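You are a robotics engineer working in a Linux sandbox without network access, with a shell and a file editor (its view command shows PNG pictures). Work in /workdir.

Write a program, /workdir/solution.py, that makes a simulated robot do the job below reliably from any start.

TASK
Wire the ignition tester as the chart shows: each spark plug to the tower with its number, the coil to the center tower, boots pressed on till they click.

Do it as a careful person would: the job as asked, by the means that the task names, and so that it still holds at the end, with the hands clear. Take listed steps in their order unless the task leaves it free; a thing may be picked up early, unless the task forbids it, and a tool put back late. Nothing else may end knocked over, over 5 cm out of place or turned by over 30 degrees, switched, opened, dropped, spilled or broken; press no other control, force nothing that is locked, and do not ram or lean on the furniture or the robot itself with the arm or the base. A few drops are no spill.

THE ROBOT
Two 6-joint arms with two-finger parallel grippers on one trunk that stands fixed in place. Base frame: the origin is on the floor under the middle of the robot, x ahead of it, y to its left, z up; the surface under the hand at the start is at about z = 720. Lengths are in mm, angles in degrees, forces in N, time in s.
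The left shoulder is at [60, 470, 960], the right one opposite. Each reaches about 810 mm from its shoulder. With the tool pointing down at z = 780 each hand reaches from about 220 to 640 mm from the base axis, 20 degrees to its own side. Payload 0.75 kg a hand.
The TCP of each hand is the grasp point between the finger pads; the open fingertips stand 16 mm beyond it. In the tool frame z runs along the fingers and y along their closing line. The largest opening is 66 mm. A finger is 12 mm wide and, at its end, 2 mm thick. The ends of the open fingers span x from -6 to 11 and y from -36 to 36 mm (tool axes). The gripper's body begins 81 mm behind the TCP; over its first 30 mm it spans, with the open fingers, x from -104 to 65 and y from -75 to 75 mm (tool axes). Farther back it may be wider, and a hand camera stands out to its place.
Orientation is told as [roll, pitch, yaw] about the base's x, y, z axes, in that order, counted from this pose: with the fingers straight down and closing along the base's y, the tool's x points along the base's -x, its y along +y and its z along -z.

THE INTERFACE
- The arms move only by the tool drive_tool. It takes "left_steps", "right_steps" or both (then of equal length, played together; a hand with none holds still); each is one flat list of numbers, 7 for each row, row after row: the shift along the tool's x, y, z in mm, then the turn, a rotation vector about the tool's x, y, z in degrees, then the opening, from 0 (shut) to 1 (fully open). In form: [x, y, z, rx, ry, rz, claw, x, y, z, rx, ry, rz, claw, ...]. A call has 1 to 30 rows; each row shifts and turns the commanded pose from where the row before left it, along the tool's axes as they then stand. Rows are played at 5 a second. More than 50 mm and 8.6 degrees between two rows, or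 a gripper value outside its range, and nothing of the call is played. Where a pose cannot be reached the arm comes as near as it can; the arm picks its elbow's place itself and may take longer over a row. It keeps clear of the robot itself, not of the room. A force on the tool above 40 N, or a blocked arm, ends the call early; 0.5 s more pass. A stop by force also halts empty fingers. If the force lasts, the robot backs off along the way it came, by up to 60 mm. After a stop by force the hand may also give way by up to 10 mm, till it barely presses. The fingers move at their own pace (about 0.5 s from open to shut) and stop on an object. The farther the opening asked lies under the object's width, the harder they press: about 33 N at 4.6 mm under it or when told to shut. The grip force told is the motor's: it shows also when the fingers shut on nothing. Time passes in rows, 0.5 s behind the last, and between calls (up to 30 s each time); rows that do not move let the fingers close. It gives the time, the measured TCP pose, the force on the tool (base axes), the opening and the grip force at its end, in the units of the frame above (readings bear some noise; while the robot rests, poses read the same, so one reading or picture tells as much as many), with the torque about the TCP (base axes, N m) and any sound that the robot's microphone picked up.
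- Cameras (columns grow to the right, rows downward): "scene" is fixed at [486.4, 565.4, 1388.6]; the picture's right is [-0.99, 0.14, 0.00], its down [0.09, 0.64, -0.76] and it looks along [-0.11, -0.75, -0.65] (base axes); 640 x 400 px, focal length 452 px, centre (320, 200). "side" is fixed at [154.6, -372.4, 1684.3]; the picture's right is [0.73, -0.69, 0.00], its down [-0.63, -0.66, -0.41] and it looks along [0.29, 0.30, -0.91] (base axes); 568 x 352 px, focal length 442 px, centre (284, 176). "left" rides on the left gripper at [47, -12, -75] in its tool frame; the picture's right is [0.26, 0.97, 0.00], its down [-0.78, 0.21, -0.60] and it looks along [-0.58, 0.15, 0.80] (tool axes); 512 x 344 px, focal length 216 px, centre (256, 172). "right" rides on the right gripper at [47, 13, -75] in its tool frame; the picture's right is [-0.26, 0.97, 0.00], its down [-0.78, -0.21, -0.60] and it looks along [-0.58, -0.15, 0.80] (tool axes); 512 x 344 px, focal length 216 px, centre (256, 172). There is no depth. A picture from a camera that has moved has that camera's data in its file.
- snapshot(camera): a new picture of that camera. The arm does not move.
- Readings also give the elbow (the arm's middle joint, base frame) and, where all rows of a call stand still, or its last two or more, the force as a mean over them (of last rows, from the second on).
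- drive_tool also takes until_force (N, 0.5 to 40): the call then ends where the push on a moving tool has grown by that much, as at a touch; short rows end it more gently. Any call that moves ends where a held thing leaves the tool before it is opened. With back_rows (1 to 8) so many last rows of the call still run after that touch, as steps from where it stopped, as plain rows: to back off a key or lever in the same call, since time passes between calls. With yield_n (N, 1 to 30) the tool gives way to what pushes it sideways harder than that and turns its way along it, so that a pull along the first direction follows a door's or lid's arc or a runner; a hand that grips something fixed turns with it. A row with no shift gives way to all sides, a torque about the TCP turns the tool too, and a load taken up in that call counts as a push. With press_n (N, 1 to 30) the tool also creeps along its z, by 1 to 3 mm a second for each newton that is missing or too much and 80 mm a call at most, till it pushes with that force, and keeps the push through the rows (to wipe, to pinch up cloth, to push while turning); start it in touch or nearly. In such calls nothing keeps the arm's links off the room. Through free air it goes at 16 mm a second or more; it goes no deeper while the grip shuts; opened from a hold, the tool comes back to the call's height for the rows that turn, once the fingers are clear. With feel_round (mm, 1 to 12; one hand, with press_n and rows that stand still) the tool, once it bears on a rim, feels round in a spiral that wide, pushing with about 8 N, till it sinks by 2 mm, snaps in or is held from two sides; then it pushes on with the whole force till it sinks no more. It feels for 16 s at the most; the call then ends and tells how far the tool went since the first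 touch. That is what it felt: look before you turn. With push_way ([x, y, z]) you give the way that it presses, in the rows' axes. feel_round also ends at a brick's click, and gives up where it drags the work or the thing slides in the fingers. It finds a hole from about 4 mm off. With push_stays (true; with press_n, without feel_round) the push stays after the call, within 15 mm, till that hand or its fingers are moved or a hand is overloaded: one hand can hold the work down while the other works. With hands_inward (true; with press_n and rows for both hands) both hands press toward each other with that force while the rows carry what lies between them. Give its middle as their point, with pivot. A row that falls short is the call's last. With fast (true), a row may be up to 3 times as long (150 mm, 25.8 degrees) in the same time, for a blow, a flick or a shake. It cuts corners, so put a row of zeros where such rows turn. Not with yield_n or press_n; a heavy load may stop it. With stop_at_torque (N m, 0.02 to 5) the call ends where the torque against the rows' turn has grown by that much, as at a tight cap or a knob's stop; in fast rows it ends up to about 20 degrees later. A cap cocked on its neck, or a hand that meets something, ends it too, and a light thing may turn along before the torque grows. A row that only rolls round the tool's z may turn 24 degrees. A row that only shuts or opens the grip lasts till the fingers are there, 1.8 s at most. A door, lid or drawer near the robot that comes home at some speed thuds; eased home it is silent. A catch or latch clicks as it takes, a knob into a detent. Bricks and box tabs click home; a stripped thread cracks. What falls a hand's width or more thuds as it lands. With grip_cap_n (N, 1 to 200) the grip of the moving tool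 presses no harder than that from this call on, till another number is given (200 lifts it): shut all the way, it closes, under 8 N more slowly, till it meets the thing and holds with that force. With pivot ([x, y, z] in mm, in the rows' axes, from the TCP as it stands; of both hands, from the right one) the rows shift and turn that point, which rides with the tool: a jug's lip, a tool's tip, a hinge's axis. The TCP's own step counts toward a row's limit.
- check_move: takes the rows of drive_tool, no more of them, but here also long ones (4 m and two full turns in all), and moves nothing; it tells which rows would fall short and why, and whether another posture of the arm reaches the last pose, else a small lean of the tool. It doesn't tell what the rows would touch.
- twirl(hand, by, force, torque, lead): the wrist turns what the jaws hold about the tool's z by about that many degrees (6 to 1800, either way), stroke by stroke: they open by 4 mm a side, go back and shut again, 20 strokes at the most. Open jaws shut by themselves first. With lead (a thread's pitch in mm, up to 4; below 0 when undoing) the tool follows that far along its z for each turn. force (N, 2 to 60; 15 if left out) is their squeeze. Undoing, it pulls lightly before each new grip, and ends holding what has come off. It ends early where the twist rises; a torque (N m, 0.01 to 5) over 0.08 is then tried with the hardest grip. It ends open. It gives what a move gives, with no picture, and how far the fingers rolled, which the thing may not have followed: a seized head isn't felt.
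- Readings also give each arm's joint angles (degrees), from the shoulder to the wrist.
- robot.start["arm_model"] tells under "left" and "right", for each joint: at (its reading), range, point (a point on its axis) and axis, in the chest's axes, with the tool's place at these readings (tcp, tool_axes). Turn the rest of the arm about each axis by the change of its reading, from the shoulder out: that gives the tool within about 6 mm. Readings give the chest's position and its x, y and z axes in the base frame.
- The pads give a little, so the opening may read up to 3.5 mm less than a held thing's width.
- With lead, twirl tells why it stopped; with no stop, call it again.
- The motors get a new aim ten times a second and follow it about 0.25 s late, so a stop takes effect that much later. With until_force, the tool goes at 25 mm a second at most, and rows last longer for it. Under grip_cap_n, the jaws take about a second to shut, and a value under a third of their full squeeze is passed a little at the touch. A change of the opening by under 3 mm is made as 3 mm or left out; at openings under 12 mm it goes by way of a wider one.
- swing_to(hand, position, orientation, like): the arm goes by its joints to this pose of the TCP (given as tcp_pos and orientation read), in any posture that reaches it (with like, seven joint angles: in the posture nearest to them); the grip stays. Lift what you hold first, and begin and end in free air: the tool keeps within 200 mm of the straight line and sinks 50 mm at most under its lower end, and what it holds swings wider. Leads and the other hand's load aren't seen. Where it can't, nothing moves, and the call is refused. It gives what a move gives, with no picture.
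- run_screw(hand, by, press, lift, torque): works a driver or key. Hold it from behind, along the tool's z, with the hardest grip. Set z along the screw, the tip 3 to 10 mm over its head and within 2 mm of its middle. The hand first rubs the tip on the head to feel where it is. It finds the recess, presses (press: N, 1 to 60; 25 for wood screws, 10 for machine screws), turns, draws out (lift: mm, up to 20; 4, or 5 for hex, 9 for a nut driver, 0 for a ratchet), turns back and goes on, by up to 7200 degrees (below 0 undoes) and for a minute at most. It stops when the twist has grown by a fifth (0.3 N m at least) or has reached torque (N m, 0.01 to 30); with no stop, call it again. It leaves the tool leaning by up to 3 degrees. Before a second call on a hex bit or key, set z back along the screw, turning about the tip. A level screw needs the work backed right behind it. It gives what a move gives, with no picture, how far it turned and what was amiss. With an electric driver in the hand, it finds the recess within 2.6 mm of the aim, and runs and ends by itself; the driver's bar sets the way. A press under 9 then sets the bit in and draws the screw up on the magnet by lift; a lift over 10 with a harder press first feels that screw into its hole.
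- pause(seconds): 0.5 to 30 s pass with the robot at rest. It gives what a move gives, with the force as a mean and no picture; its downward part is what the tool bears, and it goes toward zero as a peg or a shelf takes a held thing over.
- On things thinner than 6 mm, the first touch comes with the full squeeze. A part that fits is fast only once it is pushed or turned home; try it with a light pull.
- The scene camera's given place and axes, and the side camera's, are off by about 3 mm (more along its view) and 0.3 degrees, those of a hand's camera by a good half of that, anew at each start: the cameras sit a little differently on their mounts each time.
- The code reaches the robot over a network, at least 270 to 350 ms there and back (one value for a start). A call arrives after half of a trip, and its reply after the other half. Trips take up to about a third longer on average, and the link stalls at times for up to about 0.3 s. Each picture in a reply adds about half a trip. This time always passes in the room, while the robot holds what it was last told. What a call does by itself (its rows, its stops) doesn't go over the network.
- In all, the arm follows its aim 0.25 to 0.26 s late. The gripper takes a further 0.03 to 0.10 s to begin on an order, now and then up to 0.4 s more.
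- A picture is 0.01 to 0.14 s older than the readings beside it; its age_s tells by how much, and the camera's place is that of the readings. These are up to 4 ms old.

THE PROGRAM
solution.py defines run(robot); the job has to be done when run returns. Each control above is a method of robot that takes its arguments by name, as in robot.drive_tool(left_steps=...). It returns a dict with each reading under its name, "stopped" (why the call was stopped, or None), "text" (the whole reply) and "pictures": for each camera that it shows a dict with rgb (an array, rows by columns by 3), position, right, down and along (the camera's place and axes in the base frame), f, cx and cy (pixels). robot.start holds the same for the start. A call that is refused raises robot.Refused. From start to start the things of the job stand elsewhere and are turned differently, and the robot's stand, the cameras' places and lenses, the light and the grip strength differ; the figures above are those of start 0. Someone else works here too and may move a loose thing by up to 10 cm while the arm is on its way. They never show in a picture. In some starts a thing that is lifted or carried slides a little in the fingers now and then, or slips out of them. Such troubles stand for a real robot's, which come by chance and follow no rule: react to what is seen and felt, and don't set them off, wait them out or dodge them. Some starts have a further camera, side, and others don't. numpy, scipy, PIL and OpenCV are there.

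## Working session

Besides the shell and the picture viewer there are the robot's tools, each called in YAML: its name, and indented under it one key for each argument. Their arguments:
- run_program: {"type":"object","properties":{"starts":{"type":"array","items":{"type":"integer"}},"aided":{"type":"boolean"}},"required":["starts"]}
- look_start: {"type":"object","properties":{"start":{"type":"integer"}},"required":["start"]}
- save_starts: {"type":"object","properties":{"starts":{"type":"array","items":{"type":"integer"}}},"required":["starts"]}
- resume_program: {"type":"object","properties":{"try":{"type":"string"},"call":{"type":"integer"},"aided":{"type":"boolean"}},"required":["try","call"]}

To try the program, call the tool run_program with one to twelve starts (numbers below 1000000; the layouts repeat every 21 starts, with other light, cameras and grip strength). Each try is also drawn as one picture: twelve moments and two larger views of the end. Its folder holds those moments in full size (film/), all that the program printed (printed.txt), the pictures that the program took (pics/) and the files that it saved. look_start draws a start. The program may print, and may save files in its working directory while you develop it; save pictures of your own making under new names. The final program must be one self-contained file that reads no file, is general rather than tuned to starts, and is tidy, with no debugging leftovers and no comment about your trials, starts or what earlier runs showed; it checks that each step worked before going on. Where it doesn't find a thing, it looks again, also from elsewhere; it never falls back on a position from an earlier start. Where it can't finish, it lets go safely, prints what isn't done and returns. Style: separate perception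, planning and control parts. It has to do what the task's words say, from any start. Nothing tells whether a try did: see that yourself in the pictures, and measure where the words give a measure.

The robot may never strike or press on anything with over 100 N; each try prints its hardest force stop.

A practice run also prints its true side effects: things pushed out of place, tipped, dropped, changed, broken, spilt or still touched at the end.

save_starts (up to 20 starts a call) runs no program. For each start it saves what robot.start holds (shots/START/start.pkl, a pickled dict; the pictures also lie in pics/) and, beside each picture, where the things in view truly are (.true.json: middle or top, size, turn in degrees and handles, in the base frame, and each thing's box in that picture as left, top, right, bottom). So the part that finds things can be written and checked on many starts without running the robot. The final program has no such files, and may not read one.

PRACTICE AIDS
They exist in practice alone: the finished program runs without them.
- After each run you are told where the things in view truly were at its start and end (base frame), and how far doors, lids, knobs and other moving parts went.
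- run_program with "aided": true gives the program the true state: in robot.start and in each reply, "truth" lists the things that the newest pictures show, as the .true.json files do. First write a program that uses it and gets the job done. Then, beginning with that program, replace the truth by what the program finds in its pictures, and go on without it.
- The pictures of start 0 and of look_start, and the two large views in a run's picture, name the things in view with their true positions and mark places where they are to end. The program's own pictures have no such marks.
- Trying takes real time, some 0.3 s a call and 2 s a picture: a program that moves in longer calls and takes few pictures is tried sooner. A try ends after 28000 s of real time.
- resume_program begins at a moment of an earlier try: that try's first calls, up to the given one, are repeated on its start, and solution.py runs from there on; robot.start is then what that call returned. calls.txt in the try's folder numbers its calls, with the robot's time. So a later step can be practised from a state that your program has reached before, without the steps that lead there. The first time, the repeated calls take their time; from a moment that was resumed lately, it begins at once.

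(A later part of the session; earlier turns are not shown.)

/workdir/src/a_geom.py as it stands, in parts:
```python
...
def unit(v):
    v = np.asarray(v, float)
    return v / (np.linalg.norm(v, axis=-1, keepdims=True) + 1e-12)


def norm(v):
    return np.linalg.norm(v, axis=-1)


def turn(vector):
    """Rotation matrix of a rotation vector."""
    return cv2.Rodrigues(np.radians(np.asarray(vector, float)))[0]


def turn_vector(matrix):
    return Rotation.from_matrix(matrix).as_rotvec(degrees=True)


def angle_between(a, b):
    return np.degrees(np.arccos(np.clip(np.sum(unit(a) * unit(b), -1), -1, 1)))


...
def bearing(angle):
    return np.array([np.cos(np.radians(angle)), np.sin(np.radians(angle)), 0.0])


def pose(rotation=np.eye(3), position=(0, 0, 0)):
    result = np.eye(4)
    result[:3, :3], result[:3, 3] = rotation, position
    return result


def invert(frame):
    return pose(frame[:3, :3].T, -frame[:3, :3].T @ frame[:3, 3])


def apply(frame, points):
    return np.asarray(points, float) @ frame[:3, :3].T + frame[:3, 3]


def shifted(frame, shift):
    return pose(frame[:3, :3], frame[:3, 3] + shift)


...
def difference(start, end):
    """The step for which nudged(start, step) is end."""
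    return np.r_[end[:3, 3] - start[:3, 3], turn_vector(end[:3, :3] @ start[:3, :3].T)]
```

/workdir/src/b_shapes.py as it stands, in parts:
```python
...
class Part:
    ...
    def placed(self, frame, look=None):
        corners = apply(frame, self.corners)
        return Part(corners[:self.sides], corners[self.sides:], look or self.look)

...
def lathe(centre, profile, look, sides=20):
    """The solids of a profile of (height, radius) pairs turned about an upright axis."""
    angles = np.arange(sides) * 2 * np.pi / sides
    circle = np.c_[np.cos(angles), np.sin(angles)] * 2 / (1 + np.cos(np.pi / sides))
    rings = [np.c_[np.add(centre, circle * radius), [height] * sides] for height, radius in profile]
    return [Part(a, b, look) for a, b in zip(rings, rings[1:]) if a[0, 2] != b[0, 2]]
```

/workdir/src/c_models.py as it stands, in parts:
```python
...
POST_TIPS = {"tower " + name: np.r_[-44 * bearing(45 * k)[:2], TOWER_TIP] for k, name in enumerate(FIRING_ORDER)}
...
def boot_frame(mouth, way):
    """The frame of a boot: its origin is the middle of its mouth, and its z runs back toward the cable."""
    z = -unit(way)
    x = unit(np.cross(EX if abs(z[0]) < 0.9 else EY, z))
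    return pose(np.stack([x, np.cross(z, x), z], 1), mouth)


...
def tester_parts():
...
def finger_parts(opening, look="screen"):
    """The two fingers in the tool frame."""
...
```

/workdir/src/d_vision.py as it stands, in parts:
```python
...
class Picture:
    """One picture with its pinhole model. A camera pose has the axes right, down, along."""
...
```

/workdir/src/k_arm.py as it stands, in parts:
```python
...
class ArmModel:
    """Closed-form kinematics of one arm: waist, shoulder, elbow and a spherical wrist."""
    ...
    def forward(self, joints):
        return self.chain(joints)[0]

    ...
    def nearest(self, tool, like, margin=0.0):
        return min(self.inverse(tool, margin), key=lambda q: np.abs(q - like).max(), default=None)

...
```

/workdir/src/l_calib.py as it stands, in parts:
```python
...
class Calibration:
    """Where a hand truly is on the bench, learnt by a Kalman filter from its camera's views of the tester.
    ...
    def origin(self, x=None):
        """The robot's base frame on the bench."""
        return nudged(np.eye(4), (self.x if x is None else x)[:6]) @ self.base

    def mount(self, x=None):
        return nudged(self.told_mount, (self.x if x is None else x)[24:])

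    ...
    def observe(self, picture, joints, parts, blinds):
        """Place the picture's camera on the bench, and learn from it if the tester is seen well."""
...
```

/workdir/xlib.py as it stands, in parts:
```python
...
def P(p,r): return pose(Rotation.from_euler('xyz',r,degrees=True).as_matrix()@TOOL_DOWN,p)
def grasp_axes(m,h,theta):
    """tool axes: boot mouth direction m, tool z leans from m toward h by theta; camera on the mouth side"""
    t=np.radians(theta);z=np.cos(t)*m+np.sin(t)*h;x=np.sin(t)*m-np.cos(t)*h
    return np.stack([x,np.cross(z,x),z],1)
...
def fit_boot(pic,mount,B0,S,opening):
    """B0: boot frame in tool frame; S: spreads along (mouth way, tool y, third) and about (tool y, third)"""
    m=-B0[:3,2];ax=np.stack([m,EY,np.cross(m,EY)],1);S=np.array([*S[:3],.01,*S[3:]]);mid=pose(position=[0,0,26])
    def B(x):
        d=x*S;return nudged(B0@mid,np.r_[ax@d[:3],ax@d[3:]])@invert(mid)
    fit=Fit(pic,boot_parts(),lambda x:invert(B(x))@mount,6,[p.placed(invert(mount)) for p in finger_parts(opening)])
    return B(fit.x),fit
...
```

View /workdir/v/m.png

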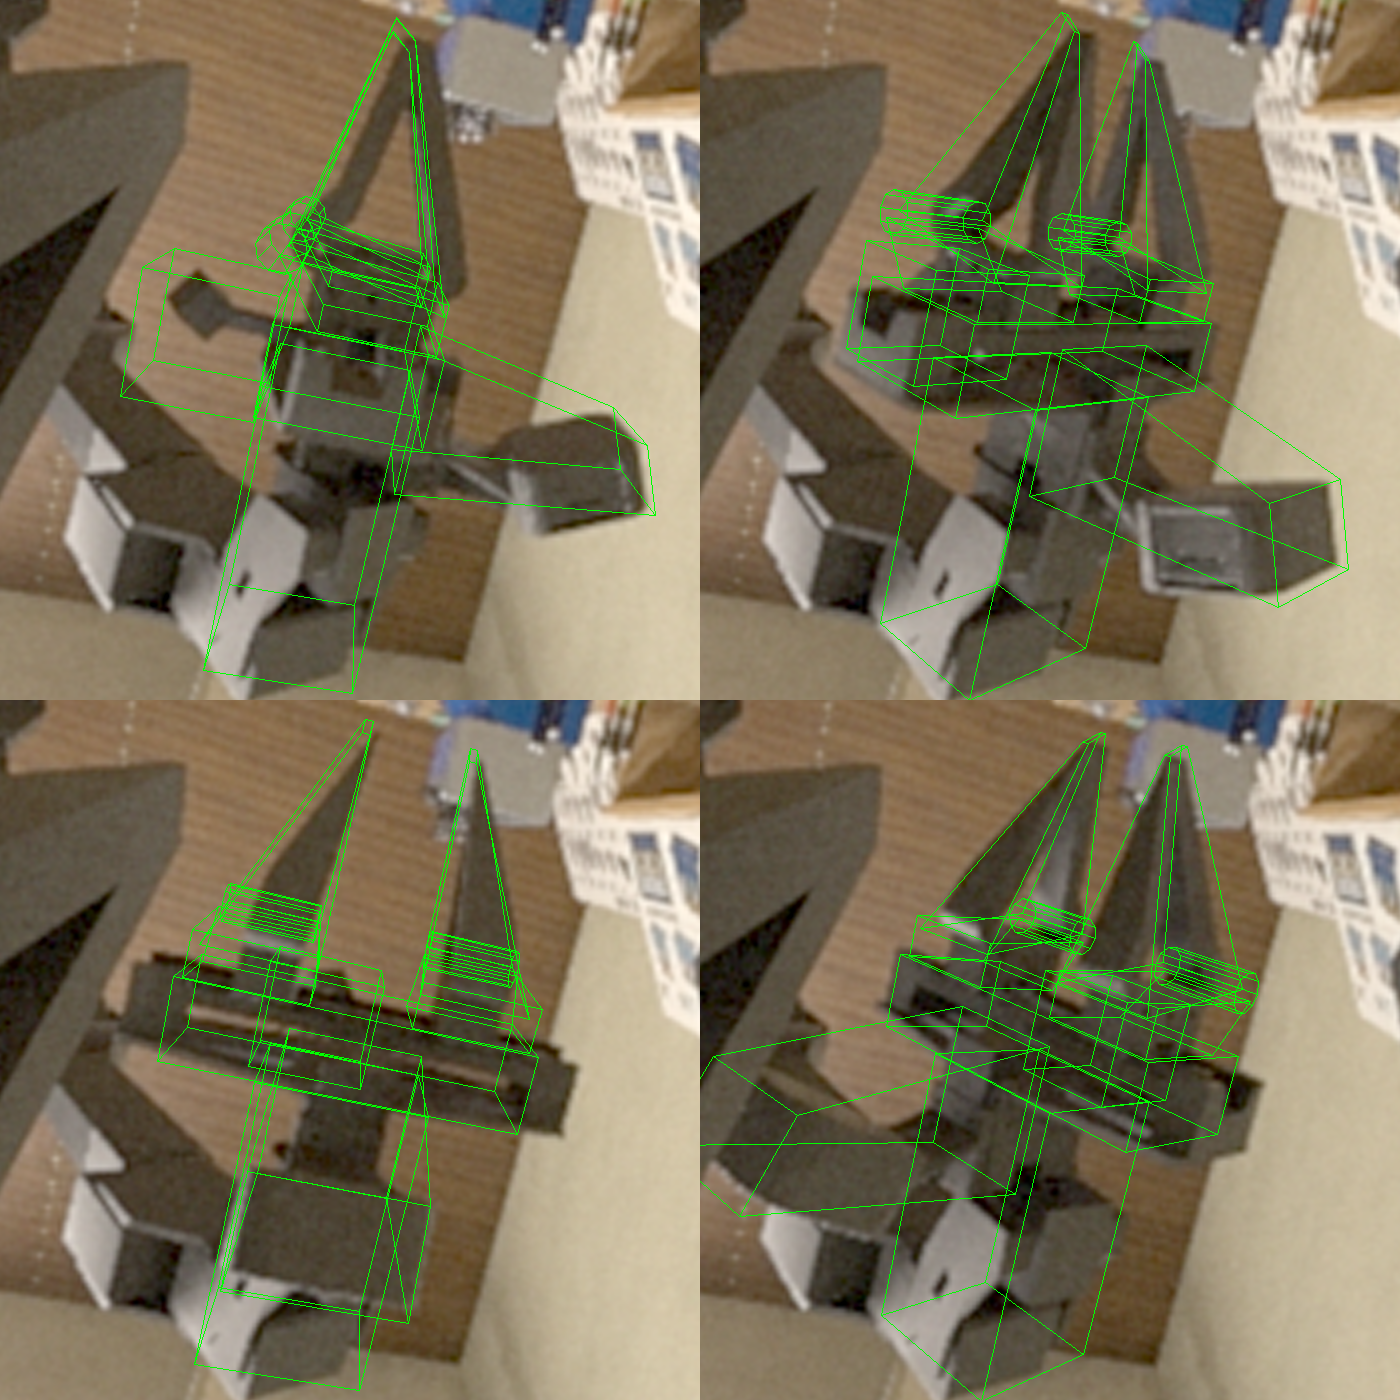

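```bash
cd /workdir
cat > src/p_control.py <<'E'
from l_calib import *  # DEV


class Hand:
    """Drives one arm. Tool poses and forces are in the bench frame."""

    STIFFNESS = np.array([1.0, 3.7, 4.2, 0.85, 2.3, 0.6])
    PLAY = np.array([0.38, 1.4, 0.75, 0.45, 0.42, 0.3]) / 2
    WIDEST = 66.0

    def __init__(self, rig, side, base):
        self.rig, self.side = rig, side
        self.model = ArmModel(rig.robot.start, side)
        self.aim = self.told_tool
        self.calibration = Calibration(self.model, base, invert(self.aim) @ rig.picture(side).told)
        self.opening, self.slack, self.held = self.width, np.zeros(6), None
        self.clicked = False

    def reading(self, name):
        return self.rig.readings[f"{self.side}_{name}"]

    @property
    def width(self):
        return self.reading("grip_width")

    @property
    def told_tool(self):
        angles = Rotation.from_euler("xyz", self.reading("orientation"), degrees=True)
        return pose(angles.as_matrix() @ TOOL_DOWN, self.reading("tcp_pos"))

    @property
    def joints(self):
        """The joint readings, sharpened by the reading of the tool's pose."""
        joints = np.array(self.reading("joint angles"))[self.model.REAL_JOINTS]
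        weights = 1 / np.array([0.4] * 3 + [0.06] * 3)
        rows = self.model.jacobian(joints) * weights[:, None]
        misfit = difference(self.model.forward(joints), self.told_tool) * weights
        return joints + np.linalg.solve(rows.T @ rows + np.eye(6) / 0.05 ** 2, rows.T @ misfit)

    @property
    def tool(self):
        return self.calibration.tool(self.joints)

    @property
    def force(self):
        told = self.rig.readings.get(f"{self.side}_mean force", self.reading("force"))
        return self.calibration.origin()[:3, :3] @ told

    @property
    def aimed_joints(self):
        found = self.model.nearest(self.aim, self.joints, -5)
        return self.joints if found is None else found

    def play(self, aims, **options):
        """Send commanded poses (base frame) as rows. False if the arm was stopped or fell short."""
        for first in range(0, len(aims), 30):
            rows = []
            for aim in aims[first:first + 30]:
                step, self.aim = invert(self.aim) @ aim, aim
                rows += [*step[:3, 3], *turn_vector(step[:3, :3]), min(1.0, self.opening / self.WIDEST)]
            reply = self.rig.robot.drive_tool(**{f"{self.side}_steps": [float(v) for v in rows]}, **options)
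            self.rig.readings = reply
            self.clicked |= "snap" in reply["text"] or "click" in reply["text"]
            self.rig.trace(self, reply)  # DEV
            if "measured one" in reply["text"] or "short by" in reply["text"]:
                self.aim, self.slack = self.told_tool, np.zeros(6)
                return False
        return True

    def follow(self, postures, pace=1.0, rest=1, **options):
        """Move through the postures on straight lines in joint space."""
        aims, last, before = [], self.aimed_joints, self.joints
        for posture in postures:
            count = max(1, int(np.ceil(np.abs(posture - last).max() / (11 * pace))))
            while True:
                leg = [aims[-1] if aims else self.aim]
                leg += [self.model.forward(last + (posture - last) * k / count) for k in range(1, count + 1)]
                steps = np.array([difference(a, b) for a, b in zip(leg, leg[1:])])
                if norm(steps[:, :3]).max() < 40 * pace and norm(steps[:, 3:]).max() < 8 * pace or count > 200:
                    break
                count += 1
            aims, before, last = aims + leg[1:], last, posture
        done = self.play(aims + aims[-1:] * rest, **options)
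        if done:
            self.slack = np.clip(self.slack + (last - before), -self.PLAY, self.PLAY)
        return done

    def step(self, step, push=np.zeros(3), free=True, rows=2, pace=30.0, **options):
        """Move the tool by a small step and add a force to its push.

        In free air each joint's command first crosses what is left of its friction band.
        """
        to_base, joints = self.calibration.origin()[:3, :3].T, self.joints
        jacobian, weights = self.model.jacobian(joints), np.array([1, 1, 1, 2, 2, 2.0])
        weighted = jacobian * weights[:, None]
        wish = np.r_[to_base @ step[:3], to_base @ step[3:]] * weights
        change = np.linalg.solve(weighted.T @ weighted + 0.02 * np.eye(6), weighted.T @ wish)
        if free:
            matters = np.clip(np.abs(change) * norm(weighted.T) / 0.3, 0, 1)
            change += (np.sign(change) * self.PLAY - self.slack) * 0.8 * matters
        load = np.degrees(jacobian[:3].T @ (to_base @ push)) / 1000 / self.STIFFNESS
        aimed = self.aimed_joints
        count = int(np.ceil(max(norm((jacobian @ (change + load))[:3]) / pace, np.abs(change + load).max() / 4, 1e-3)))
        aims = [self.model.forward(aimed + (change + load) * k / count) for k in range(1, count + 1)]
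        done = self.play(aims + aims[-1:] * (rows - 1), **options)
        if done:
            self.slack = np.clip(self.slack + change - (self.joints - joints), -self.PLAY, self.PLAY)
        return done

    def grip(self, opening):
        self.opening = opening
        return self.play([self.aim] * 3)

    def look(self):
        """A picture of the hand's camera, placed on the bench."""
        picture = self.rig.picture(self.side)
        blinds = finger_parts(self.width)
        if self.held is not None:
            blinds += [part.placed(self.held) for part in lathe((0, 0), [(-3, 12), (55, 12)], "screen")]
        self.calibration.observe(picture, self.joints, self.rig.landmarks, blinds)
        picture.mount = self.calibration.mount()
        picture.tool = picture.camera @ invert(picture.mount)
        return picture
E
cat > xrig.py <<'E'
import sys,pickle,os; sys.path[:0]=['/workdir/src','/workdir']
from p_control import *
from xlib import fit_boot,grasp_axes,P
np.set_printoptions(precision=1,suppress=True,linewidth=200)
class Rig:
    def __init__(s,robot):
        s.robot=robot;s.readings=robot.start;s.truth=robot.start['truth'];s.log=[];s.landmarks=tester_parts();s.f=open('log.txt','w')
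        t=[t for t in s.truth if t['name']=='lead boot' and t['centre'][2]>850][0]
        s.Tt=pose(turn(EZ*(t['yaw']+90)),[*t['centre'][:2],720])@pose(position=[0,-150,0])
        s.hands={h:Hand(s,h,invert(s.Tt)) for h in('left','right')}
    def picture(s,c):
        r=s.robot.snapshot(camera=c);s.truth=r.get('truth',s.truth);return Picture(r['pictures'][c])
    def trace(s,hand,r):
        extra=[l for l in r['text'].split('\n') if not l.startswith(('t:','left_','right_','chest','stops so far',hand.side+' joints allow'))]
        if extra: s.p('   !',r['t'],extra)
    def p(s,*a): print(*a,file=s.f,flush=True)
    def tboots(s): return [(apply(invert(s.Tt),b['centre']),b['yaw'],b.get('tilt')) for b in s.truth if b['name']=='lead boot']
def go(h,T,**kw):
    q=h.calibration.posture(T,h.joints)
    if q is None: print('unreach',T[:3,3]);return False
    return h.follow([q],**kw)
E
cat > solution.py <<'E'
import sys; sys.path.insert(0,'/workdir')
from xrig import *
def run(robot):
    rig=Rig(robot);R,L=rig.hands['right'],rig.hands['left'];S=int(os.getcwd().split('start')[-1])
    left=S%21 in(2,4,10,18)
    if not left:
        L.follow([L.model.nearest(P([300,350,1000],[0,0,0]),L.joints)]);H=R;TH=58
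        for p,r in (([-150,-250,300],[0,0,0]),([-220,-280,280],[0,-30,0]),([-90,-330,330],[0,-10,90]),([-200,-400,330],[0,0,30])):
            if go(R,P(p,r)): R.look()
        bs=[b for b in rig.tboots() if b[0][2]<12 and b[0][1]<-150 and b[0][0]<-100];b=min(bs,key=lambda b:b[0][1])
        c=b[0];m=invert(rig.Tt)[:3,:3]@bearing(b[1]-90);m*=-np.sign(m[1])
        posts=[('plug 4',0),('plug 3',-10),('plug 2',10),('plug 1',0),('tower 4',0),('tower 2',0),('tower 3',10),('tower 1',-10)]
    else:
        H=L;TH=62
        for p,r in (([-200,130,300],[0,0,-20]),([-100,260,300],[0,-10,-90]),([-230,280,300],[0,-25,-30]),([-150,200,260],[0,-30,-50]),([-150,230,300],[0,0,0])):
            if go(L,P(p,r)): L.look()
        b=min(rig.tboots(),key=lambda b:norm(b[0]-[-114,245,9]));c=b[0];m=invert(rig.Tt)[:3,:3]@bearing(b[1]-90);m*=-np.sign(m[0])
        posts=[('center tower',-58),('center tower',-66),('tower 3',-45),('center tower',-58),('tower 1',-30),('center tower',-62)]
    G=pose(grasp_axes(m,-EZ,TH),c+m*26-m*32+[0,0,7.5]);H.opening=38
    go(H,shifted(G,[0,0,160]));go(H,shifted(G,[0,0,30]));pic=H.look()
    B,fit=fit_boot(pic,pic.mount,invert(H.tool)@boot_frame(c+m*26,m),[4,4,3,1,3],38);B=H.tool@B
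    c=apply(B,[0,0,26]);m=unit(-B[:3,2]*[1,1,0]);G=pose(grasp_axes(m,-EZ,TH),c+m*26-m*32+[0,0,7.5])
    for z in (14,5,0,0): H.step(difference(H.tool,shifted(G,[0,0,z])))
    H.grip(0);H.held=invert(G)@boot_frame(c+m*26,m);rig.p('width',H.width)
    go(H,shifted(G,[0,0,120]))
    if left: go(H,P([-150,150,230],[0,-10,-30]))
    for name,hd in posts:
        if H.width<12: print('lost');break
        trial(rig,H,name,hd)
def trial(rig,H,name,hd):
    tip=POST_TIPS[name];hb=bearing(hd)
    def at(z,back=0):
        m=-H.held[:3,2];h=unit(np.cross(m,EY))
        Rt=np.stack([-EZ,np.cross(hb,-EZ),hb],1)@np.stack([m,np.cross(h,m),h],1).T
        return pose(Rt,tip+EZ*z-hb*back-Rt@H.held[:3,3])
    if H.calibration.posture(at(20),H.joints) is None: print(name,'unreach');return
    go(H,at(45,60));go(H,at(25,40));pic=H.look()
    H.held,fit=fit_boot(pic,pic.mount,H.held,[3,1,3,4,1],H.width)
    go(H,at(25));go(H,at(12));pic=H.look()
    rig.p(name,hd,'q',H.joints.round(),'held',H.held[:3,3],'th %.1f'%angle_between(-H.held[:3,2],EZ),'fit %.2f'%fit.quality,'look',pic.placed,difference(H.tool,pic.tool))
    def state():
        T=H.tool;z=(apply(T,H.held[:3,3])-tip)[2];return z,difference(T,at(z))
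    def merr(): return (tip-apply(H.tool,H.held[:3,3]))[:2]
    for z in (8,5,3.5,2.5,2,2,2):
        H.step(difference(H.tool,at(z)));zz,e=state();rig.p('  al %.1f'%zz,e,merr(),H.force)
        if z<3 and norm(merr())<.8 and norm(e[3:])<1: break
    H.clicked=False;F0=H.force
    H.step(e*[.7,.7,0,.7,.7,.7]+[0,0,-zz-7,0,0,0],pace=3);z,e=state();rig.p('  in %.1f'%z,e,H.force)
    total=np.zeros(3);prog=3;n=0
    for k in range(24):
        F=H.force;dF=0 if prog>1.5 else 3
        push=np.r_[.7*(F-.5*F0)[:2],-dF];total+=push
        ok=H.step(e*[0,0,0,.6,.6,.6]+[0,0,-min(3,max(prog,.4)*1.1),0,0,0],push,free=False,rows=3);z0=z;z,e=state();prog=z0-z
        rig.p('  pr %.1f'%z,e,H.force,total,H.clicked)
        n+=H.clicked
        if n>=2 or not ok or H.force[2]>34: break
    print(name,'snap' if H.clicked else 'FAIL','%.1f'%z,H.force,k)
    if ok: H.step(np.zeros(6),-total,free=False)
    for k in range(14):
        F=H.force;H.step(np.r_[0,0,2.5,0,0,0],np.r_[.7*F[:2],2],free=False,rows=2);z,e=state();rig.p('  up %.1f'%z,H.force)
        if z>-8: break
    go(H,at(25))
E
```

```text
(no output)
```

run_program:
  starts: [3,14,4,18]
  aided: true

```text
start 3: the program ran to its end; ended at 124 s after 90 calls; force stops 3, the hardest at 42 N; side effects: none; picture: runs/012_start3/film.png
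truly, at the start (base frame, mm): plug lead middle [324.0, -56.0, 725.0]; lead boot middle [321.0, 168.0, 729.0], turned 1.0 degrees; lead boot middle [325.0, -280.0, 729.0], turned 1.0 degrees; plug lead middle [372.0, -65.0, 725.0]; lead boot middle [366.0, 159.0, 729.0], turned 1.0 degrees; lead boot middle [374.0, -289.0, 729.0], turned 1.0 degrees; plug lead middle [404.0, -119.0, 725.0]; lead boot middle [400.0, 105.0, 729.0], turned 1.0 degrees; lead boot middle [408.0, -343.0, 729.0], turned 1.0 degrees; plug lead middle [442.0, -67.0, 725.0]; lead boot middle [438.0, 157.0, 729.0], turned 1.0 degrees; lead boot middle [448.0, -291.0, 729.0], turned 1.0 degrees; coil lead middle [524.0, 199.0, 816.0]; lead boot middle [515.0, 133.0, 865.0], turned -89.0 degrees; lead boot middle [399.0, 226.0, 729.0], turned -90.0 degrees; green-banded pushrod middle [506.0, -504.0, 809.0], turned -89.0 degrees
truly, at the end (base frame, mm): plug lead middle [324.0, -56.0, 725.0]; lead boot middle [321.0, 168.0, 729.0], turned 1.0 degrees; lead boot middle [325.0, -280.0, 729.0], turned 1.0 degrees; plug lead middle [372.0, -65.0, 725.0]; lead boot middle [366.0, 159.0, 729.0], turned 1.0 degrees; lead boot middle [374.0, -289.0, 729.0], turned 1.0 degrees; plug lead middle [494.0, -159.0, 864.0]; lead boot middle [435.0, -5.0, 745.0], turned 42.0 degrees; lead boot middle [523.0, -297.0, 807.0], turned -156.0 degrees; plug lead middle [442.0, -67.0, 725.0]; lead boot middle [438.0, 157.0, 729.0], turned 1.0 degrees; lead boot middle [448.0, -291.0, 729.0], turned 1.0 degrees; coil lead middle [524.0, 199.0, 816.0]; lead boot middle [515.0, 133.0, 865.0], turned -89.0 degrees; lead boot middle [399.0, 226.0, 729.0], turned -90.0 degrees; green-banded pushrod middle [506.0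, -504.0, 809.0], turned -89.0 degrees
plug 4 snap -23.5 [-1.4  0.3 24.9] 10
plug 3 FAIL -18.1 [-1.  -1.  36.7] 10
lost

start 14: the program ran to its end; ended at 157 s after 110 calls; force stops 4, the hardest at 40 N; side effects: none; picture: runs/012_start14/film.png
truly, at the start (base frame, mm): plug lead middle [342.0, -62.0, 725.0]; lead boot middle [348.0, 162.0, 729.0], turned -2.0 degrees; lead boot middle [333.0, -286.0, 729.0], turned -2.0 degrees; plug lead middle [356.0, -143.0, 725.0]; lead boot middle [368.0, 81.0, 729.0], turned -3.0 degrees; lead boot middle [341.0, -366.0, 729.0], turned -3.0 degrees; plug lead middle [399.0, -202.0, 725.0]; lead boot middle [413.0, 22.0, 729.0], turned -4.0 degrees; lead boot middle [384.0, -425.0, 729.0], turned -4.0 degrees; plug lead middle [440.0, -139.0, 725.0]; lead boot middle [460.0, 84.0, 729.0], turned -5.0 degrees; lead boot middle [422.0, -363.0, 729.0], turned -5.0 degrees; coil lead middle [555.0, 112.0, 816.0]; lead boot middle [539.0, 48.0, 865.0], turned -95.0 degrees; lead boot middle [434.0, 152.0, 729.0], turned -96.0 degrees; green-banded pushrod middle [466.0, -584.0, 809.0], turned -95.0 degrees
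truly, at the end (base frame, mm): plug lead middle [342.0, -62.0, 725.0]; lead boot middle [348.0, 162.0, 729.0], turned -2.0 degrees; lead boot middle [333.0, -286.0, 729.0], turned -2.0 degrees; plug lead middle [356.0, -143.0, 725.0]; lead boot middle [368.0, 81.0, 729.0], turned -3.0 degrees; lead boot middle [341.0, -366.0, 729.0], turned -3.0 degrees; plug lead middle [485.0, -242.0, 865.0]; lead boot middle [439.0, -86.0, 746.0], turned 38.0 degrees; lead boot middle [503.0, -381.0, 808.0], turned -158.0 degrees; plug lead middle [440.0, -139.0, 725.0]; lead boot middle [460.0, 84.0, 729.0], turned -5.0 degrees; lead boot middle [422.0, -363.0, 729.0], turned -5.0 degrees; coil lead middle [555.0, 112.0, 816.0]; lead boot middle [539.0, 48.0, 865.0], turned -95.0 degrees; lead boot middle [434.0, 152.0, 729.0], turned -96.0 degrees; green-banded pushrod middle [466.0, -584.0, 809.0], turned -95.0 degrees
plug 4 snap -23.4 [ 0.2  1.1 36.2] 10
plug 3 FAIL -60.3 [-2.7 -0.3 34.1] 22
lost

start 4: the program ran to its end; ended at 120 s after 86 calls; force stops 3, the hardest at 44 N; side effects: ig feed is still touched; picture: runs/012_start4/film.png
truly, at the start (base frame, mm): plug lead middle [345.0, -178.0, 725.0]; lead boot middle [347.0, 46.0, 729.0], turned -1.0 degrees; lead boot middle [341.0, -402.0, 729.0], turned -1.0 degrees; plug lead middle [376.0, -91.0, 725.0]; lead boot middle [388.0, 133.0, 729.0], turned -3.0 degrees; lead boot middle [361.0, -314.0, 729.0], turned -3.0 degrees; plug lead middle [418.0, -176.0, 725.0]; lead boot middle [418.0, 48.0, 729.0], turned 0.0 degrees; lead boot middle [418.0, -400.0, 729.0], turned 0.0 degrees; plug lead middle [436.0, -103.0, 725.0]; lead boot middle [439.0, 121.0, 729.0], turned -1.0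 degrees; lead boot middle [435.0, -327.0, 729.0], turned -1.0 degrees; coil lead middle [548.0, 160.0, 816.0]; lead boot middle [534.0, 95.0, 865.0], turned -93.0 degrees; lead boot middle [426.0, 197.0, 729.0], turned -95.0 degrees; green-banded pushrod middle [476.0, -539.0, 809.0], turned -93.0 degrees
truly, at the end (base frame, mm): plug lead middle [345.0, -178.0, 725.0]; lead boot middle [347.0, 46.0, 729.0], turned -1.0 degrees; lead boot middle [341.0, -402.0, 729.0], turned -1.0 degrees; plug lead middle [376.0, -91.0, 725.0]; lead boot middle [388.0, 133.0, 729.0], turned -3.0 degrees; lead boot middle [361.0, -314.0, 729.0], turned -3.0 degrees; plug lead middle [418.0, -176.0, 725.0]; lead boot middle [418.0, 48.0, 729.0], turned 0.0 degrees; lead boot middle [418.0, -400.0, 729.0], turned 0.0 degrees; plug lead middle [436.0, -103.0, 725.0]; lead boot middle [439.0, 121.0, 729.0], turned -1.0 degrees; lead boot middle [435.0, -327.0, 729.0], turned -1.0 degrees; coil lead middle [544.0, 40.0, 885.0]; lead boot middle [534.0, 95.0, 865.0], turned -93.0 degrees; lead boot middle [526.0, -54.0, 860.0], turned -109.0 degrees; wiring chart middle [720.0, -227.0, 853.0], turned -89.0 degrees
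center tower snap -20.8 [-4.2  2.  17. ] 8
center tower FAIL -30.5 [-5.6 -0.1 37.1] 6
lost

start 18: the program ran to its end; ended at 120 s after 90 calls; force stops 4, the hardest at 46 N; side effects: ig feed b is still touched; picture: runs/012_start18/film.png
truly, at the start (base frame, mm): plug lead middle [345.0, -148.0, 725.0]; lead boot middle [366.0, 75.0, 729.0], turned -6.0 degrees; lead boot middle [321.0, -370.0, 729.0], turned -6.0 degrees; plug lead middle [387.0, -132.0, 725.0]; lead boot middle [409.0, 91.0, 729.0], turned -6.0 degrees; lead boot middle [363.0, -355.0, 729.0], turned -6.0 degrees; plug lead middle [406.0, -225.0, 725.0]; lead boot middle [419.0, -1.0, 729.0], turned -3.0 degrees; lead boot middle [392.0, -448.0, 729.0], turned -3.0 degrees; plug lead middle [436.0, -140.0, 725.0]; lead boot middle [450.0, 84.0, 729.0], turned -3.0 degrees; lead boot middle [425.0, -364.0, 729.0], turned -3.0 degrees; coil lead middle [562.0, 104.0, 816.0]; lead boot middle [546.0, 40.0, 865.0], turned -96.0 degrees; lead boot middle [442.0, 147.0, 729.0], turned -97.0 degrees
truly, at the end (base frame, mm): plug lead middle [345.0, -148.0, 725.0]; lead boot middle [366.0, 75.0, 729.0], turned -6.0 degrees; lead boot middle [321.0, -370.0, 729.0], turned -6.0 degrees; plug lead middle [387.0, -132.0, 725.0]; lead boot middle [409.0, 91.0, 729.0], turned -6.0 degrees; lead boot middle [363.0, -355.0, 729.0], turned -6.0 degrees; plug lead middle [406.0, -225.0, 725.0]; lead boot middle [419.0, -1.0, 729.0], turned -3.0 degrees; lead boot middle [392.0, -448.0, 729.0], turned -3.0 degrees; plug lead middle [436.0, -140.0, 725.0]; lead boot middle [450.0, 84.0, 729.0], turned -3.0 degrees; lead boot middle [425.0, -364.0, 729.0], turned -3.0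 degrees; coil lead middle [555.0, -19.0, 899.0]; lead boot middle [546.0, 40.0, 865.0], turned -96.0 degrees; lead boot middle [530.0, -109.0, 860.0], turned -128.0 degrees; wiring chart middle [775.0, -235.0, 853.0], turned -96.0 degrees
center tower snap -22.1 [-1.5 -0.1 34.3] 10
center tower FAIL -23.0 [ 2.9  3.2 38.9] 8
lost
```

```bash
cd /workdir; for s in 3 14 4 18; do echo == $s; awk '/^(plug|center)/{n++} n<2' runs/012_start$s/log.txt | grep -v '  up' | cut -c1-170; grep '  up' runs/012_start$s/log.txt | head -12 | awk '{printf "%s/%s ",$2,$NF}'; echo; done
```

```text
== 3
width 16.2
plug 4 0 q [ 31.  24. 125.  51. -33. -30.] held [23.6  0.4 23.9] th 57.7 fit 0.93 look True [-0.  -0.2  0.  -0.  -0.  -0. ]
  al 9.5 [-1.  -0.8 -0.  -0.2 -0.2 -0.1] [-0.9 -0.9] [2.  1.1 4.4]
  al 4.8 [-0.2  1.7  0.   0.1  0.2  0.3] [-0.3  1.8] [2.9 0.9 5.3]
  al 3.4 [ 0.8 -1.6  0.   0.1  0.1 -0.3] [ 0.7 -1.6] [-1.2 -1.1  4.2]
  al 1.6 [ 0.9  1.1 -0.  -0.3 -0.3  0.4] [1. 1.] [-6.6 -4.   4.5]
  al 0.8 [ 0.6  0.7 -0.   0.4 -0.  -0. ] [0.6 0.9] [-6.8 -4.4  5.8]
  al 0.6 [ 0.8  0.  -0.   0.2 -0.1 -0.1] [0.9 0.1] [-1.6  0.4 -7. ]
  al 1.4 [ 0.1  0.4 -0.   0.1 -0.2  0.2] [0.1 0.5] [-2.4 -0.7 -9.3]
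  in -2.3 [-1.9 -1.9  0.2 -0.8  1.   0.1] [-3.9 -1.2  6.9]
  pr -6.9 [-0.6  0.1  0.  -0.3  0.2  0.4] [-7.2 -3.3  4.8] [-1.9 -0.6  0. ] False
  pr -8.9 [-0.9  0.3  0.  -0.2  0.   0.3] [-2.9 -1.   7.5] [-6.  -2.7  0. ] False
  pr -9.7 [-1.   0.4  0.  -0.2  0.1  0.4] [-3.8 -0.7  8.3] [-7.2 -3.2  0. ] False
  pr -13.4 [-0.7  0.1 -0.   0.  -0.2  0. ] [ 0.6 -0.1  8.1] [-9.  -3.4 -3. ] False
  pr -16.2 [-1.4 -0.1 -0.   0.2 -0.1 -0.1] [-3.2 -0.1 12.5] [-7.7 -3.3 -3. ] False
  pr -16.9 [-1.3 -0.2  0.   0.2  0.1 -0. ] [-4.9 -0.9 16.2] [-9.1 -3.1 -3. ] False
  pr -17.4 [-1.3  0.1  0.  -0.   0.1 -0. ] [-0.9  0.5 17.9] [-11.7  -3.5  -6. ] False
  pr -17.5 [-1.1  0.2  0.  -0.1  0.1 -0. ] [-1.8 -2.3 21.3] [-11.5  -2.9  -9. ] False
  pr -17.6 [-1.   0.2  0.  -0.2  0.1  0.2] [ 0.4 -1.7 23.2] [-11.9  -4.3 -12. ] False
   ! 64.1 ['heard: snap']
  pr -21.4 [-0.8  0.4 -0.  -0.4 -0.3  0.3] [ 1.9  1.  22.6] [-10.8  -5.2 -15. ] True
  pr -23.5 [-0.8  0.1 -0.  -0.1 -0.2  0.2] [-1.4  0.3 24.9] [ -8.6  -4.3 -15. ] True
   ! 76.7 ['stopped in row 2 (right hand): the force on the tool passed its limit at 40 N (the readings are from after the stop); the commanded pose is now the measured o
   ! 84.1 ['stopped in row 2 (right hand): the force on the tool passed its limit at 40 N (the readings are from after the stop); the commanded pose is now the measured o
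   ! 85.4 ['stopped in row 3 (right hand): the force on the tool passed its limit at 42 N (the readings are from after the stop); the commanded pose is now the measured o
   ! 87.5 ['stopped in row 4 (right hand): the held thing left the tool; the commanded pose is now the measured one']
-23.3/3.5] -23.0/-1.4] -22.9/-13.4] -22.9/-18.3] -22.8/-25.8] -22.7/-30.4] -22.8/-36.5] -22.8/] -22.7/] -22.8/] -22.4/-24.2] -22.4/-31.1] 
== 14
width 16.2
plug 4 0 q [ 20.  18. 136.  42. -36. -20.] held [23.2  0.6 23.2] th 57.7 fit 0.98 look True [ 0.  -0.1  0.1 -0.   0.  -0. ]
  al 6.7 [ 1.1 -0.2 -0.   0.  -0.3 -0.1] [ 1.3 -0.2] [-5.8 -3.7  4.6]
  al 4.0 [ 0.   0.2 -0.  -0.2 -0.1  0.4] [0.1 0.2] [-6.  -2.6  5.3]
  al 3.1 [-1.  -1.4  0.1  0.   0.4 -0.2] [-1.2 -1.4] [ 0.5 -0.3  4. ]
  al 0.7 [ 0.4 -0.2 -0.   0.1 -0.4  0.1] [ 0.6 -0.1] [ 6.8  3.7 -8.9]
  in -4.6 [-0.4 -0.4  0.   0.   0.3 -0.1] [-9.5 -3.  12.6]
  pr -8.1 [ 0.   0.1  0.  -0.4  0.1  0.3] [-1.1  1.1 12.2] [-9.  -3.4  0. ] False
  pr -11.0 [-0.1 -0.1  0.  -0.5  0.1  0.2] [5.7 2.5 8.3] [-12.2  -3.9   0. ] False
  pr -14.3 [ 0.  -0.2 -0.  -0.2 -0.2  0.1] [2.6 1.4 8.8] [-10.5  -3.5   0. ] False
  pr -15.3 [-0.2 -0.4  0.   0.   0.2 -0.1] [-2.7  1.2 16.9] [-11.1  -3.8   0. ] False
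  pr -15.8 [ 0.1 -0.3  0.  -0.1  0.3  0.1] [ 0.9  0.9 17.4] [-15.3  -4.2  -3. ] False
  pr -16.7 [ 0.4 -0.2  0.  -0.1  0.3  0.3] [ 4.6  0.1 22. ] [-17.1  -4.9  -6. ] False
  pr -17.7 [ 0.7 -0.3  0.   0.   0.1  0.2] [ 1.5  1.8 24.8] [-16.2  -6.2  -9. ] False
  pr -19.5 [ 1.1  0.  -0.   0.1 -0.   0.2] [ 5.4  3.7 28.7] [-17.6  -6.2 -12. ] False
  pr -19.9 [ 1.1 -0.  -0.   0.1 -0.1  0.1] [ 1.5  0.5 28.2] [-16.2  -4.9 -12. ] False
   ! 62.2 ['heard: snap']
  pr -22.9 [ 1.  -0.2 -0.   0.  -0.3 -0.3] [ 9.1  4.2 26.5] [-17.4  -5.9 -15. ] True
  pr -23.4 [ 0.6 -0.3  0.   0.   0.1 -0.1] [ 0.2  1.1 36.2] [-13.4  -4.2 -15. ] True
   ! 75.3 ['stopped in row 2 (right hand): the force on the tool passed its limit at 40 N (the readings are from after the stop); the commanded pose is now the measured o
   ! 82.9 ['stopped in row 2 (right hand): the force on the tool passed its limit at 40 N (the readings are from after the stop); the commanded pose is now the measured o
   ! 84.3 ['stopped in row 3 (right hand): the force on the tool passed its limit at 40 N (the readings are from after the stop); the commanded pose is now the measured o
   ! 86.4 ['stopped in row 5 (right hand): the held thing left the tool; the commanded pose is now the measured one']
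-23.1/] -22.9/-3.5] -23.1/-8.7] -22.7/-17.6] -22.6/] -22.4/-28.7] -22.5/-35.5] -22.5/] -22.7/-12.6] -22.5/-18.8] -22.5/-24.9] -22.3/-32.2] 
== 4
width 16.3
center tower -58 q [  45.   45.   72. -105.  -16.   93.] held [23.5 -0.1 22.3] th 61.8 fit 0.82 look True [-0.   0.2 -0.1  0.1  0.  -0. ]
  al 9.5 [-0.7  1.1  0.   0.1  0.   0.3] [-0.7  1.2] [-9.   8.4  5.9]
  al 8.2 [-2.8  0.7  0.1  0.1  0.7 -0.4] [-3.2  0.8] [1.8 0.3 2.3]
  al 2.6 [ 0.4  0.  -0.  -0.1  0.1 -0. ] [ 0.3 -0.1] [ 1.1 -1.   2.6]
  al 3.4 [ 0.5  0.5  0.   0.3  0.1 -0. ] [0.4 0.7] [-3.9  2.4  4. ]
  in -5.5 [-0.3 -0.   0.   0.3 -0.4 -0.2] [-8.   6.4  6.7]
  pr -7.9 [-0.5  0.3 -0.  -0.1 -0.1 -0. ] [-5.6  6.1  7. ] [-4.2  3.6  0. ] False
  pr -12.1 [-0.2  0.6 -0.  -0.3  0.1  0.2] [-5.8  4.5  7.4] [-6.8  7.   0. ] False
  pr -13.8 [-0.5  0.5  0.  -0.   0.2  0.1] [0.9 0.4 6. ] [-9.5  9.4  0. ] False
  pr -14.6 [-0.5  0.4 -0.  -0.1 -0.   0. ] [-4.5  1.6  7.4] [-7.5  8.8  0. ] False
  pr -16.2 [-0.5  0.5 -0.  -0.1  0.1  0.1] [-2.4  1.6 10.3] [-9.2  9.1 -3. ] False
  pr -16.3 [-0.6  0.6  0.   0.2 -0.  -0.1] [-0.4  1.3 11.3] [-9.6  9.3 -3. ] False
  pr -16.7 [-0.5  0.3  0.   0.1 -0.1 -0. ] [-3.2  0.6 14.5] [-8.4  9.4 -6. ] False
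   ! 60.4 ['heard: snap']
  pr -21.0 [-0.3  0.1 -0.  -0.2 -0.2  0.1] [ 1.1 -0.3 15.5] [-9.3  9.  -9. ] True
  pr -20.8 [-0.3  0.1 -0.  -0.3 -0.2  0.1] [-4.2  2.  17. ] [-7.2  7.9 -9. ] True
   ! 77.4 ['stopped in row 2 (left hand): the arm was blocked; the commanded pose is now the measured one']
   ! 82.7 ['stopped in row 3 (left hand): the force on the tool passed its limit at 40 N (the readings are from after the stop); the commanded pose is now the measured on
   ! 84.0 ['stopped in row 2 (left hand): the force on the tool passed its limit at 44 N (the readings are from after the stop); the commanded pose is now the measured on
-21.0/1.4] -21.1/-3.1] -20.9/-5.3] -20.9/-10.7] -20.8/] -19.7/-19.5] -19.7/-21.6] -19.6/-30.9] -19.5/-29.3] -19.3/] -19.1/2.2] -19.0/] 
== 18
   ! 24.7 ['left hand out of reach, approached as far as the arm can: row 1 (row 1: joint 2 at its end (1 is at the shoulder); short by 5.0 mm and 1.0 degrees)']
width 16.3
center tower -58 q [ 47.  56.  55.  65.  17. -76.] held [20.6 -1.5 22.8] th 64.1 fit 0.82 look True [ 0.   0.1 -0.   0.  -0.  -0. ]
  al 9.3 [-0.1  0.1  0.   0.1  0.1 -0.1] [-0.2  0.1] [-8.   5.9  5.1]
  al 6.7 [-0.1  0.5  0.1  0.2  0.3  0.1] [-0.2  0.6] [-5.1  2.5  3.8]
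  al 0.5 [-1.3 -1.6 -0.1 -0.3 -0.2 -0.1] [-1.2 -1.7] [-11.8   8.1   6. ]
  al 1.5 [-2.1 -1.2 -0.  -0.  -0.  -0.5] [-2.2 -1.3] [ 4.7 -2.9 -4.2]
  al 2.3 [-0.   0.8  0.  -0.1  0.6  0.3] [-0.2  0.8] [ 8.6 -7.3 -4.8]
  al -0.8 [ 0.7 -0.2 -0.   0.1 -0.7 -0.2] [ 1.  -0.2] [10.1 -7.7 -8. ]
  al 0.1 [-0.5 -0.5  0.  -0.1  0.3 -0.1] [-0.7 -0.5] [ 4.8 -5.2 -5.5]
  in 1.0 [-1.7 -0.2  0.1  0.5  0.2 -0.5] [-10.8   6.    5.5]
  pr -3.2 [ 0.1  1.4 -0.  -0.3  0.4  0.4] [-10.9  11.9   9.6] [-9.3  6.   0. ] False
  pr -3.4 [-0.2  1.2  0.1  0.2  0.4  0.6] [-1.4  4.5 10.4] [-18.6  16.1   0. ] False
  pr -3.9 [-1.1  0.9 -0.  -0.  -0.4  0.1] [-9.8  8.1 16.7] [-21.2  21.1  -3. ] False
  pr -16.4 [-0.1 -0.7 -0.2 -1.2 -0.3  0.3] [ 5.5 -2.5 13.8] [-29.8  28.5  -6. ] False
  pr -16.3 [-0.3 -0.8 -0.1 -0.3  0.   0.3] [ 6.3 -4.8 12.8] [-27.7  28.5  -6. ] False
  pr -16.9 [-0.7 -1.2 -0.1 -0.  -0.7 -0.4] [ 1.  -2.2 16.6] [-25.  27.  -9.] False
  pr -17.3 [-0.5 -1.2 -0.   0.1 -0.3 -0.2] [ 2.1 -3.7 20. ] [-26.   27.3 -12. ] False
  pr -17.8 [-0.6 -0.9 -0.1 -0.3 -0.  -0.1] [-1.4  1.  24.8] [-26.2  26.5 -15. ] False
  pr -18.5 [-0.4 -0.8 -0.  -0.2  0.3  0.3] [ 2.1 -2.  28. ] [-28.8  29.  -18. ] False
  pr -19.6 [-0.4 -0.9  0.   0.   0.4  0.3] [ 4.6 -4.7 29.7] [-29.1  29.4 -21. ] False
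   ! 65.6 ['heard: snap']
  pr -22.1 [-0.3 -1.5 -0.  -0.1 -0.2 -0.1] [-1.5 -0.1 34.3] [-27.6  27.9 -24. ] True
   ! 76.8 ['stopped in row 2 (left hand): the force on the tool passed its limit at 40 N (the readings are from after the stop); the commanded pose is now the measured on
   ! 85.3 ['stopped in row 3 (left hand): the force on the tool passed its limit at 40 N (the readings are from after the stop); the commanded pose is now the measured on
   ! 86.5 ['stopped in row 2 (left hand): the force on the tool passed its limit at 41 N (the readings are from after the stop); the commanded pose is now the measured on
   ! 88.3 ['stopped in row 3 (left hand): the held thing left the tool; the commanded pose is now the measured one']
-21.6/-3.8] -21.5/-12.3] -21.6/-12.9] -21.6/-21.4] -20.4/-21.6] -20.5/-29.8] -20.5/-35.5] -19.6/-0.7] -19.6/] -19.6/-12.5] -19.5/-18.3] -19.6/-20.4] 
```

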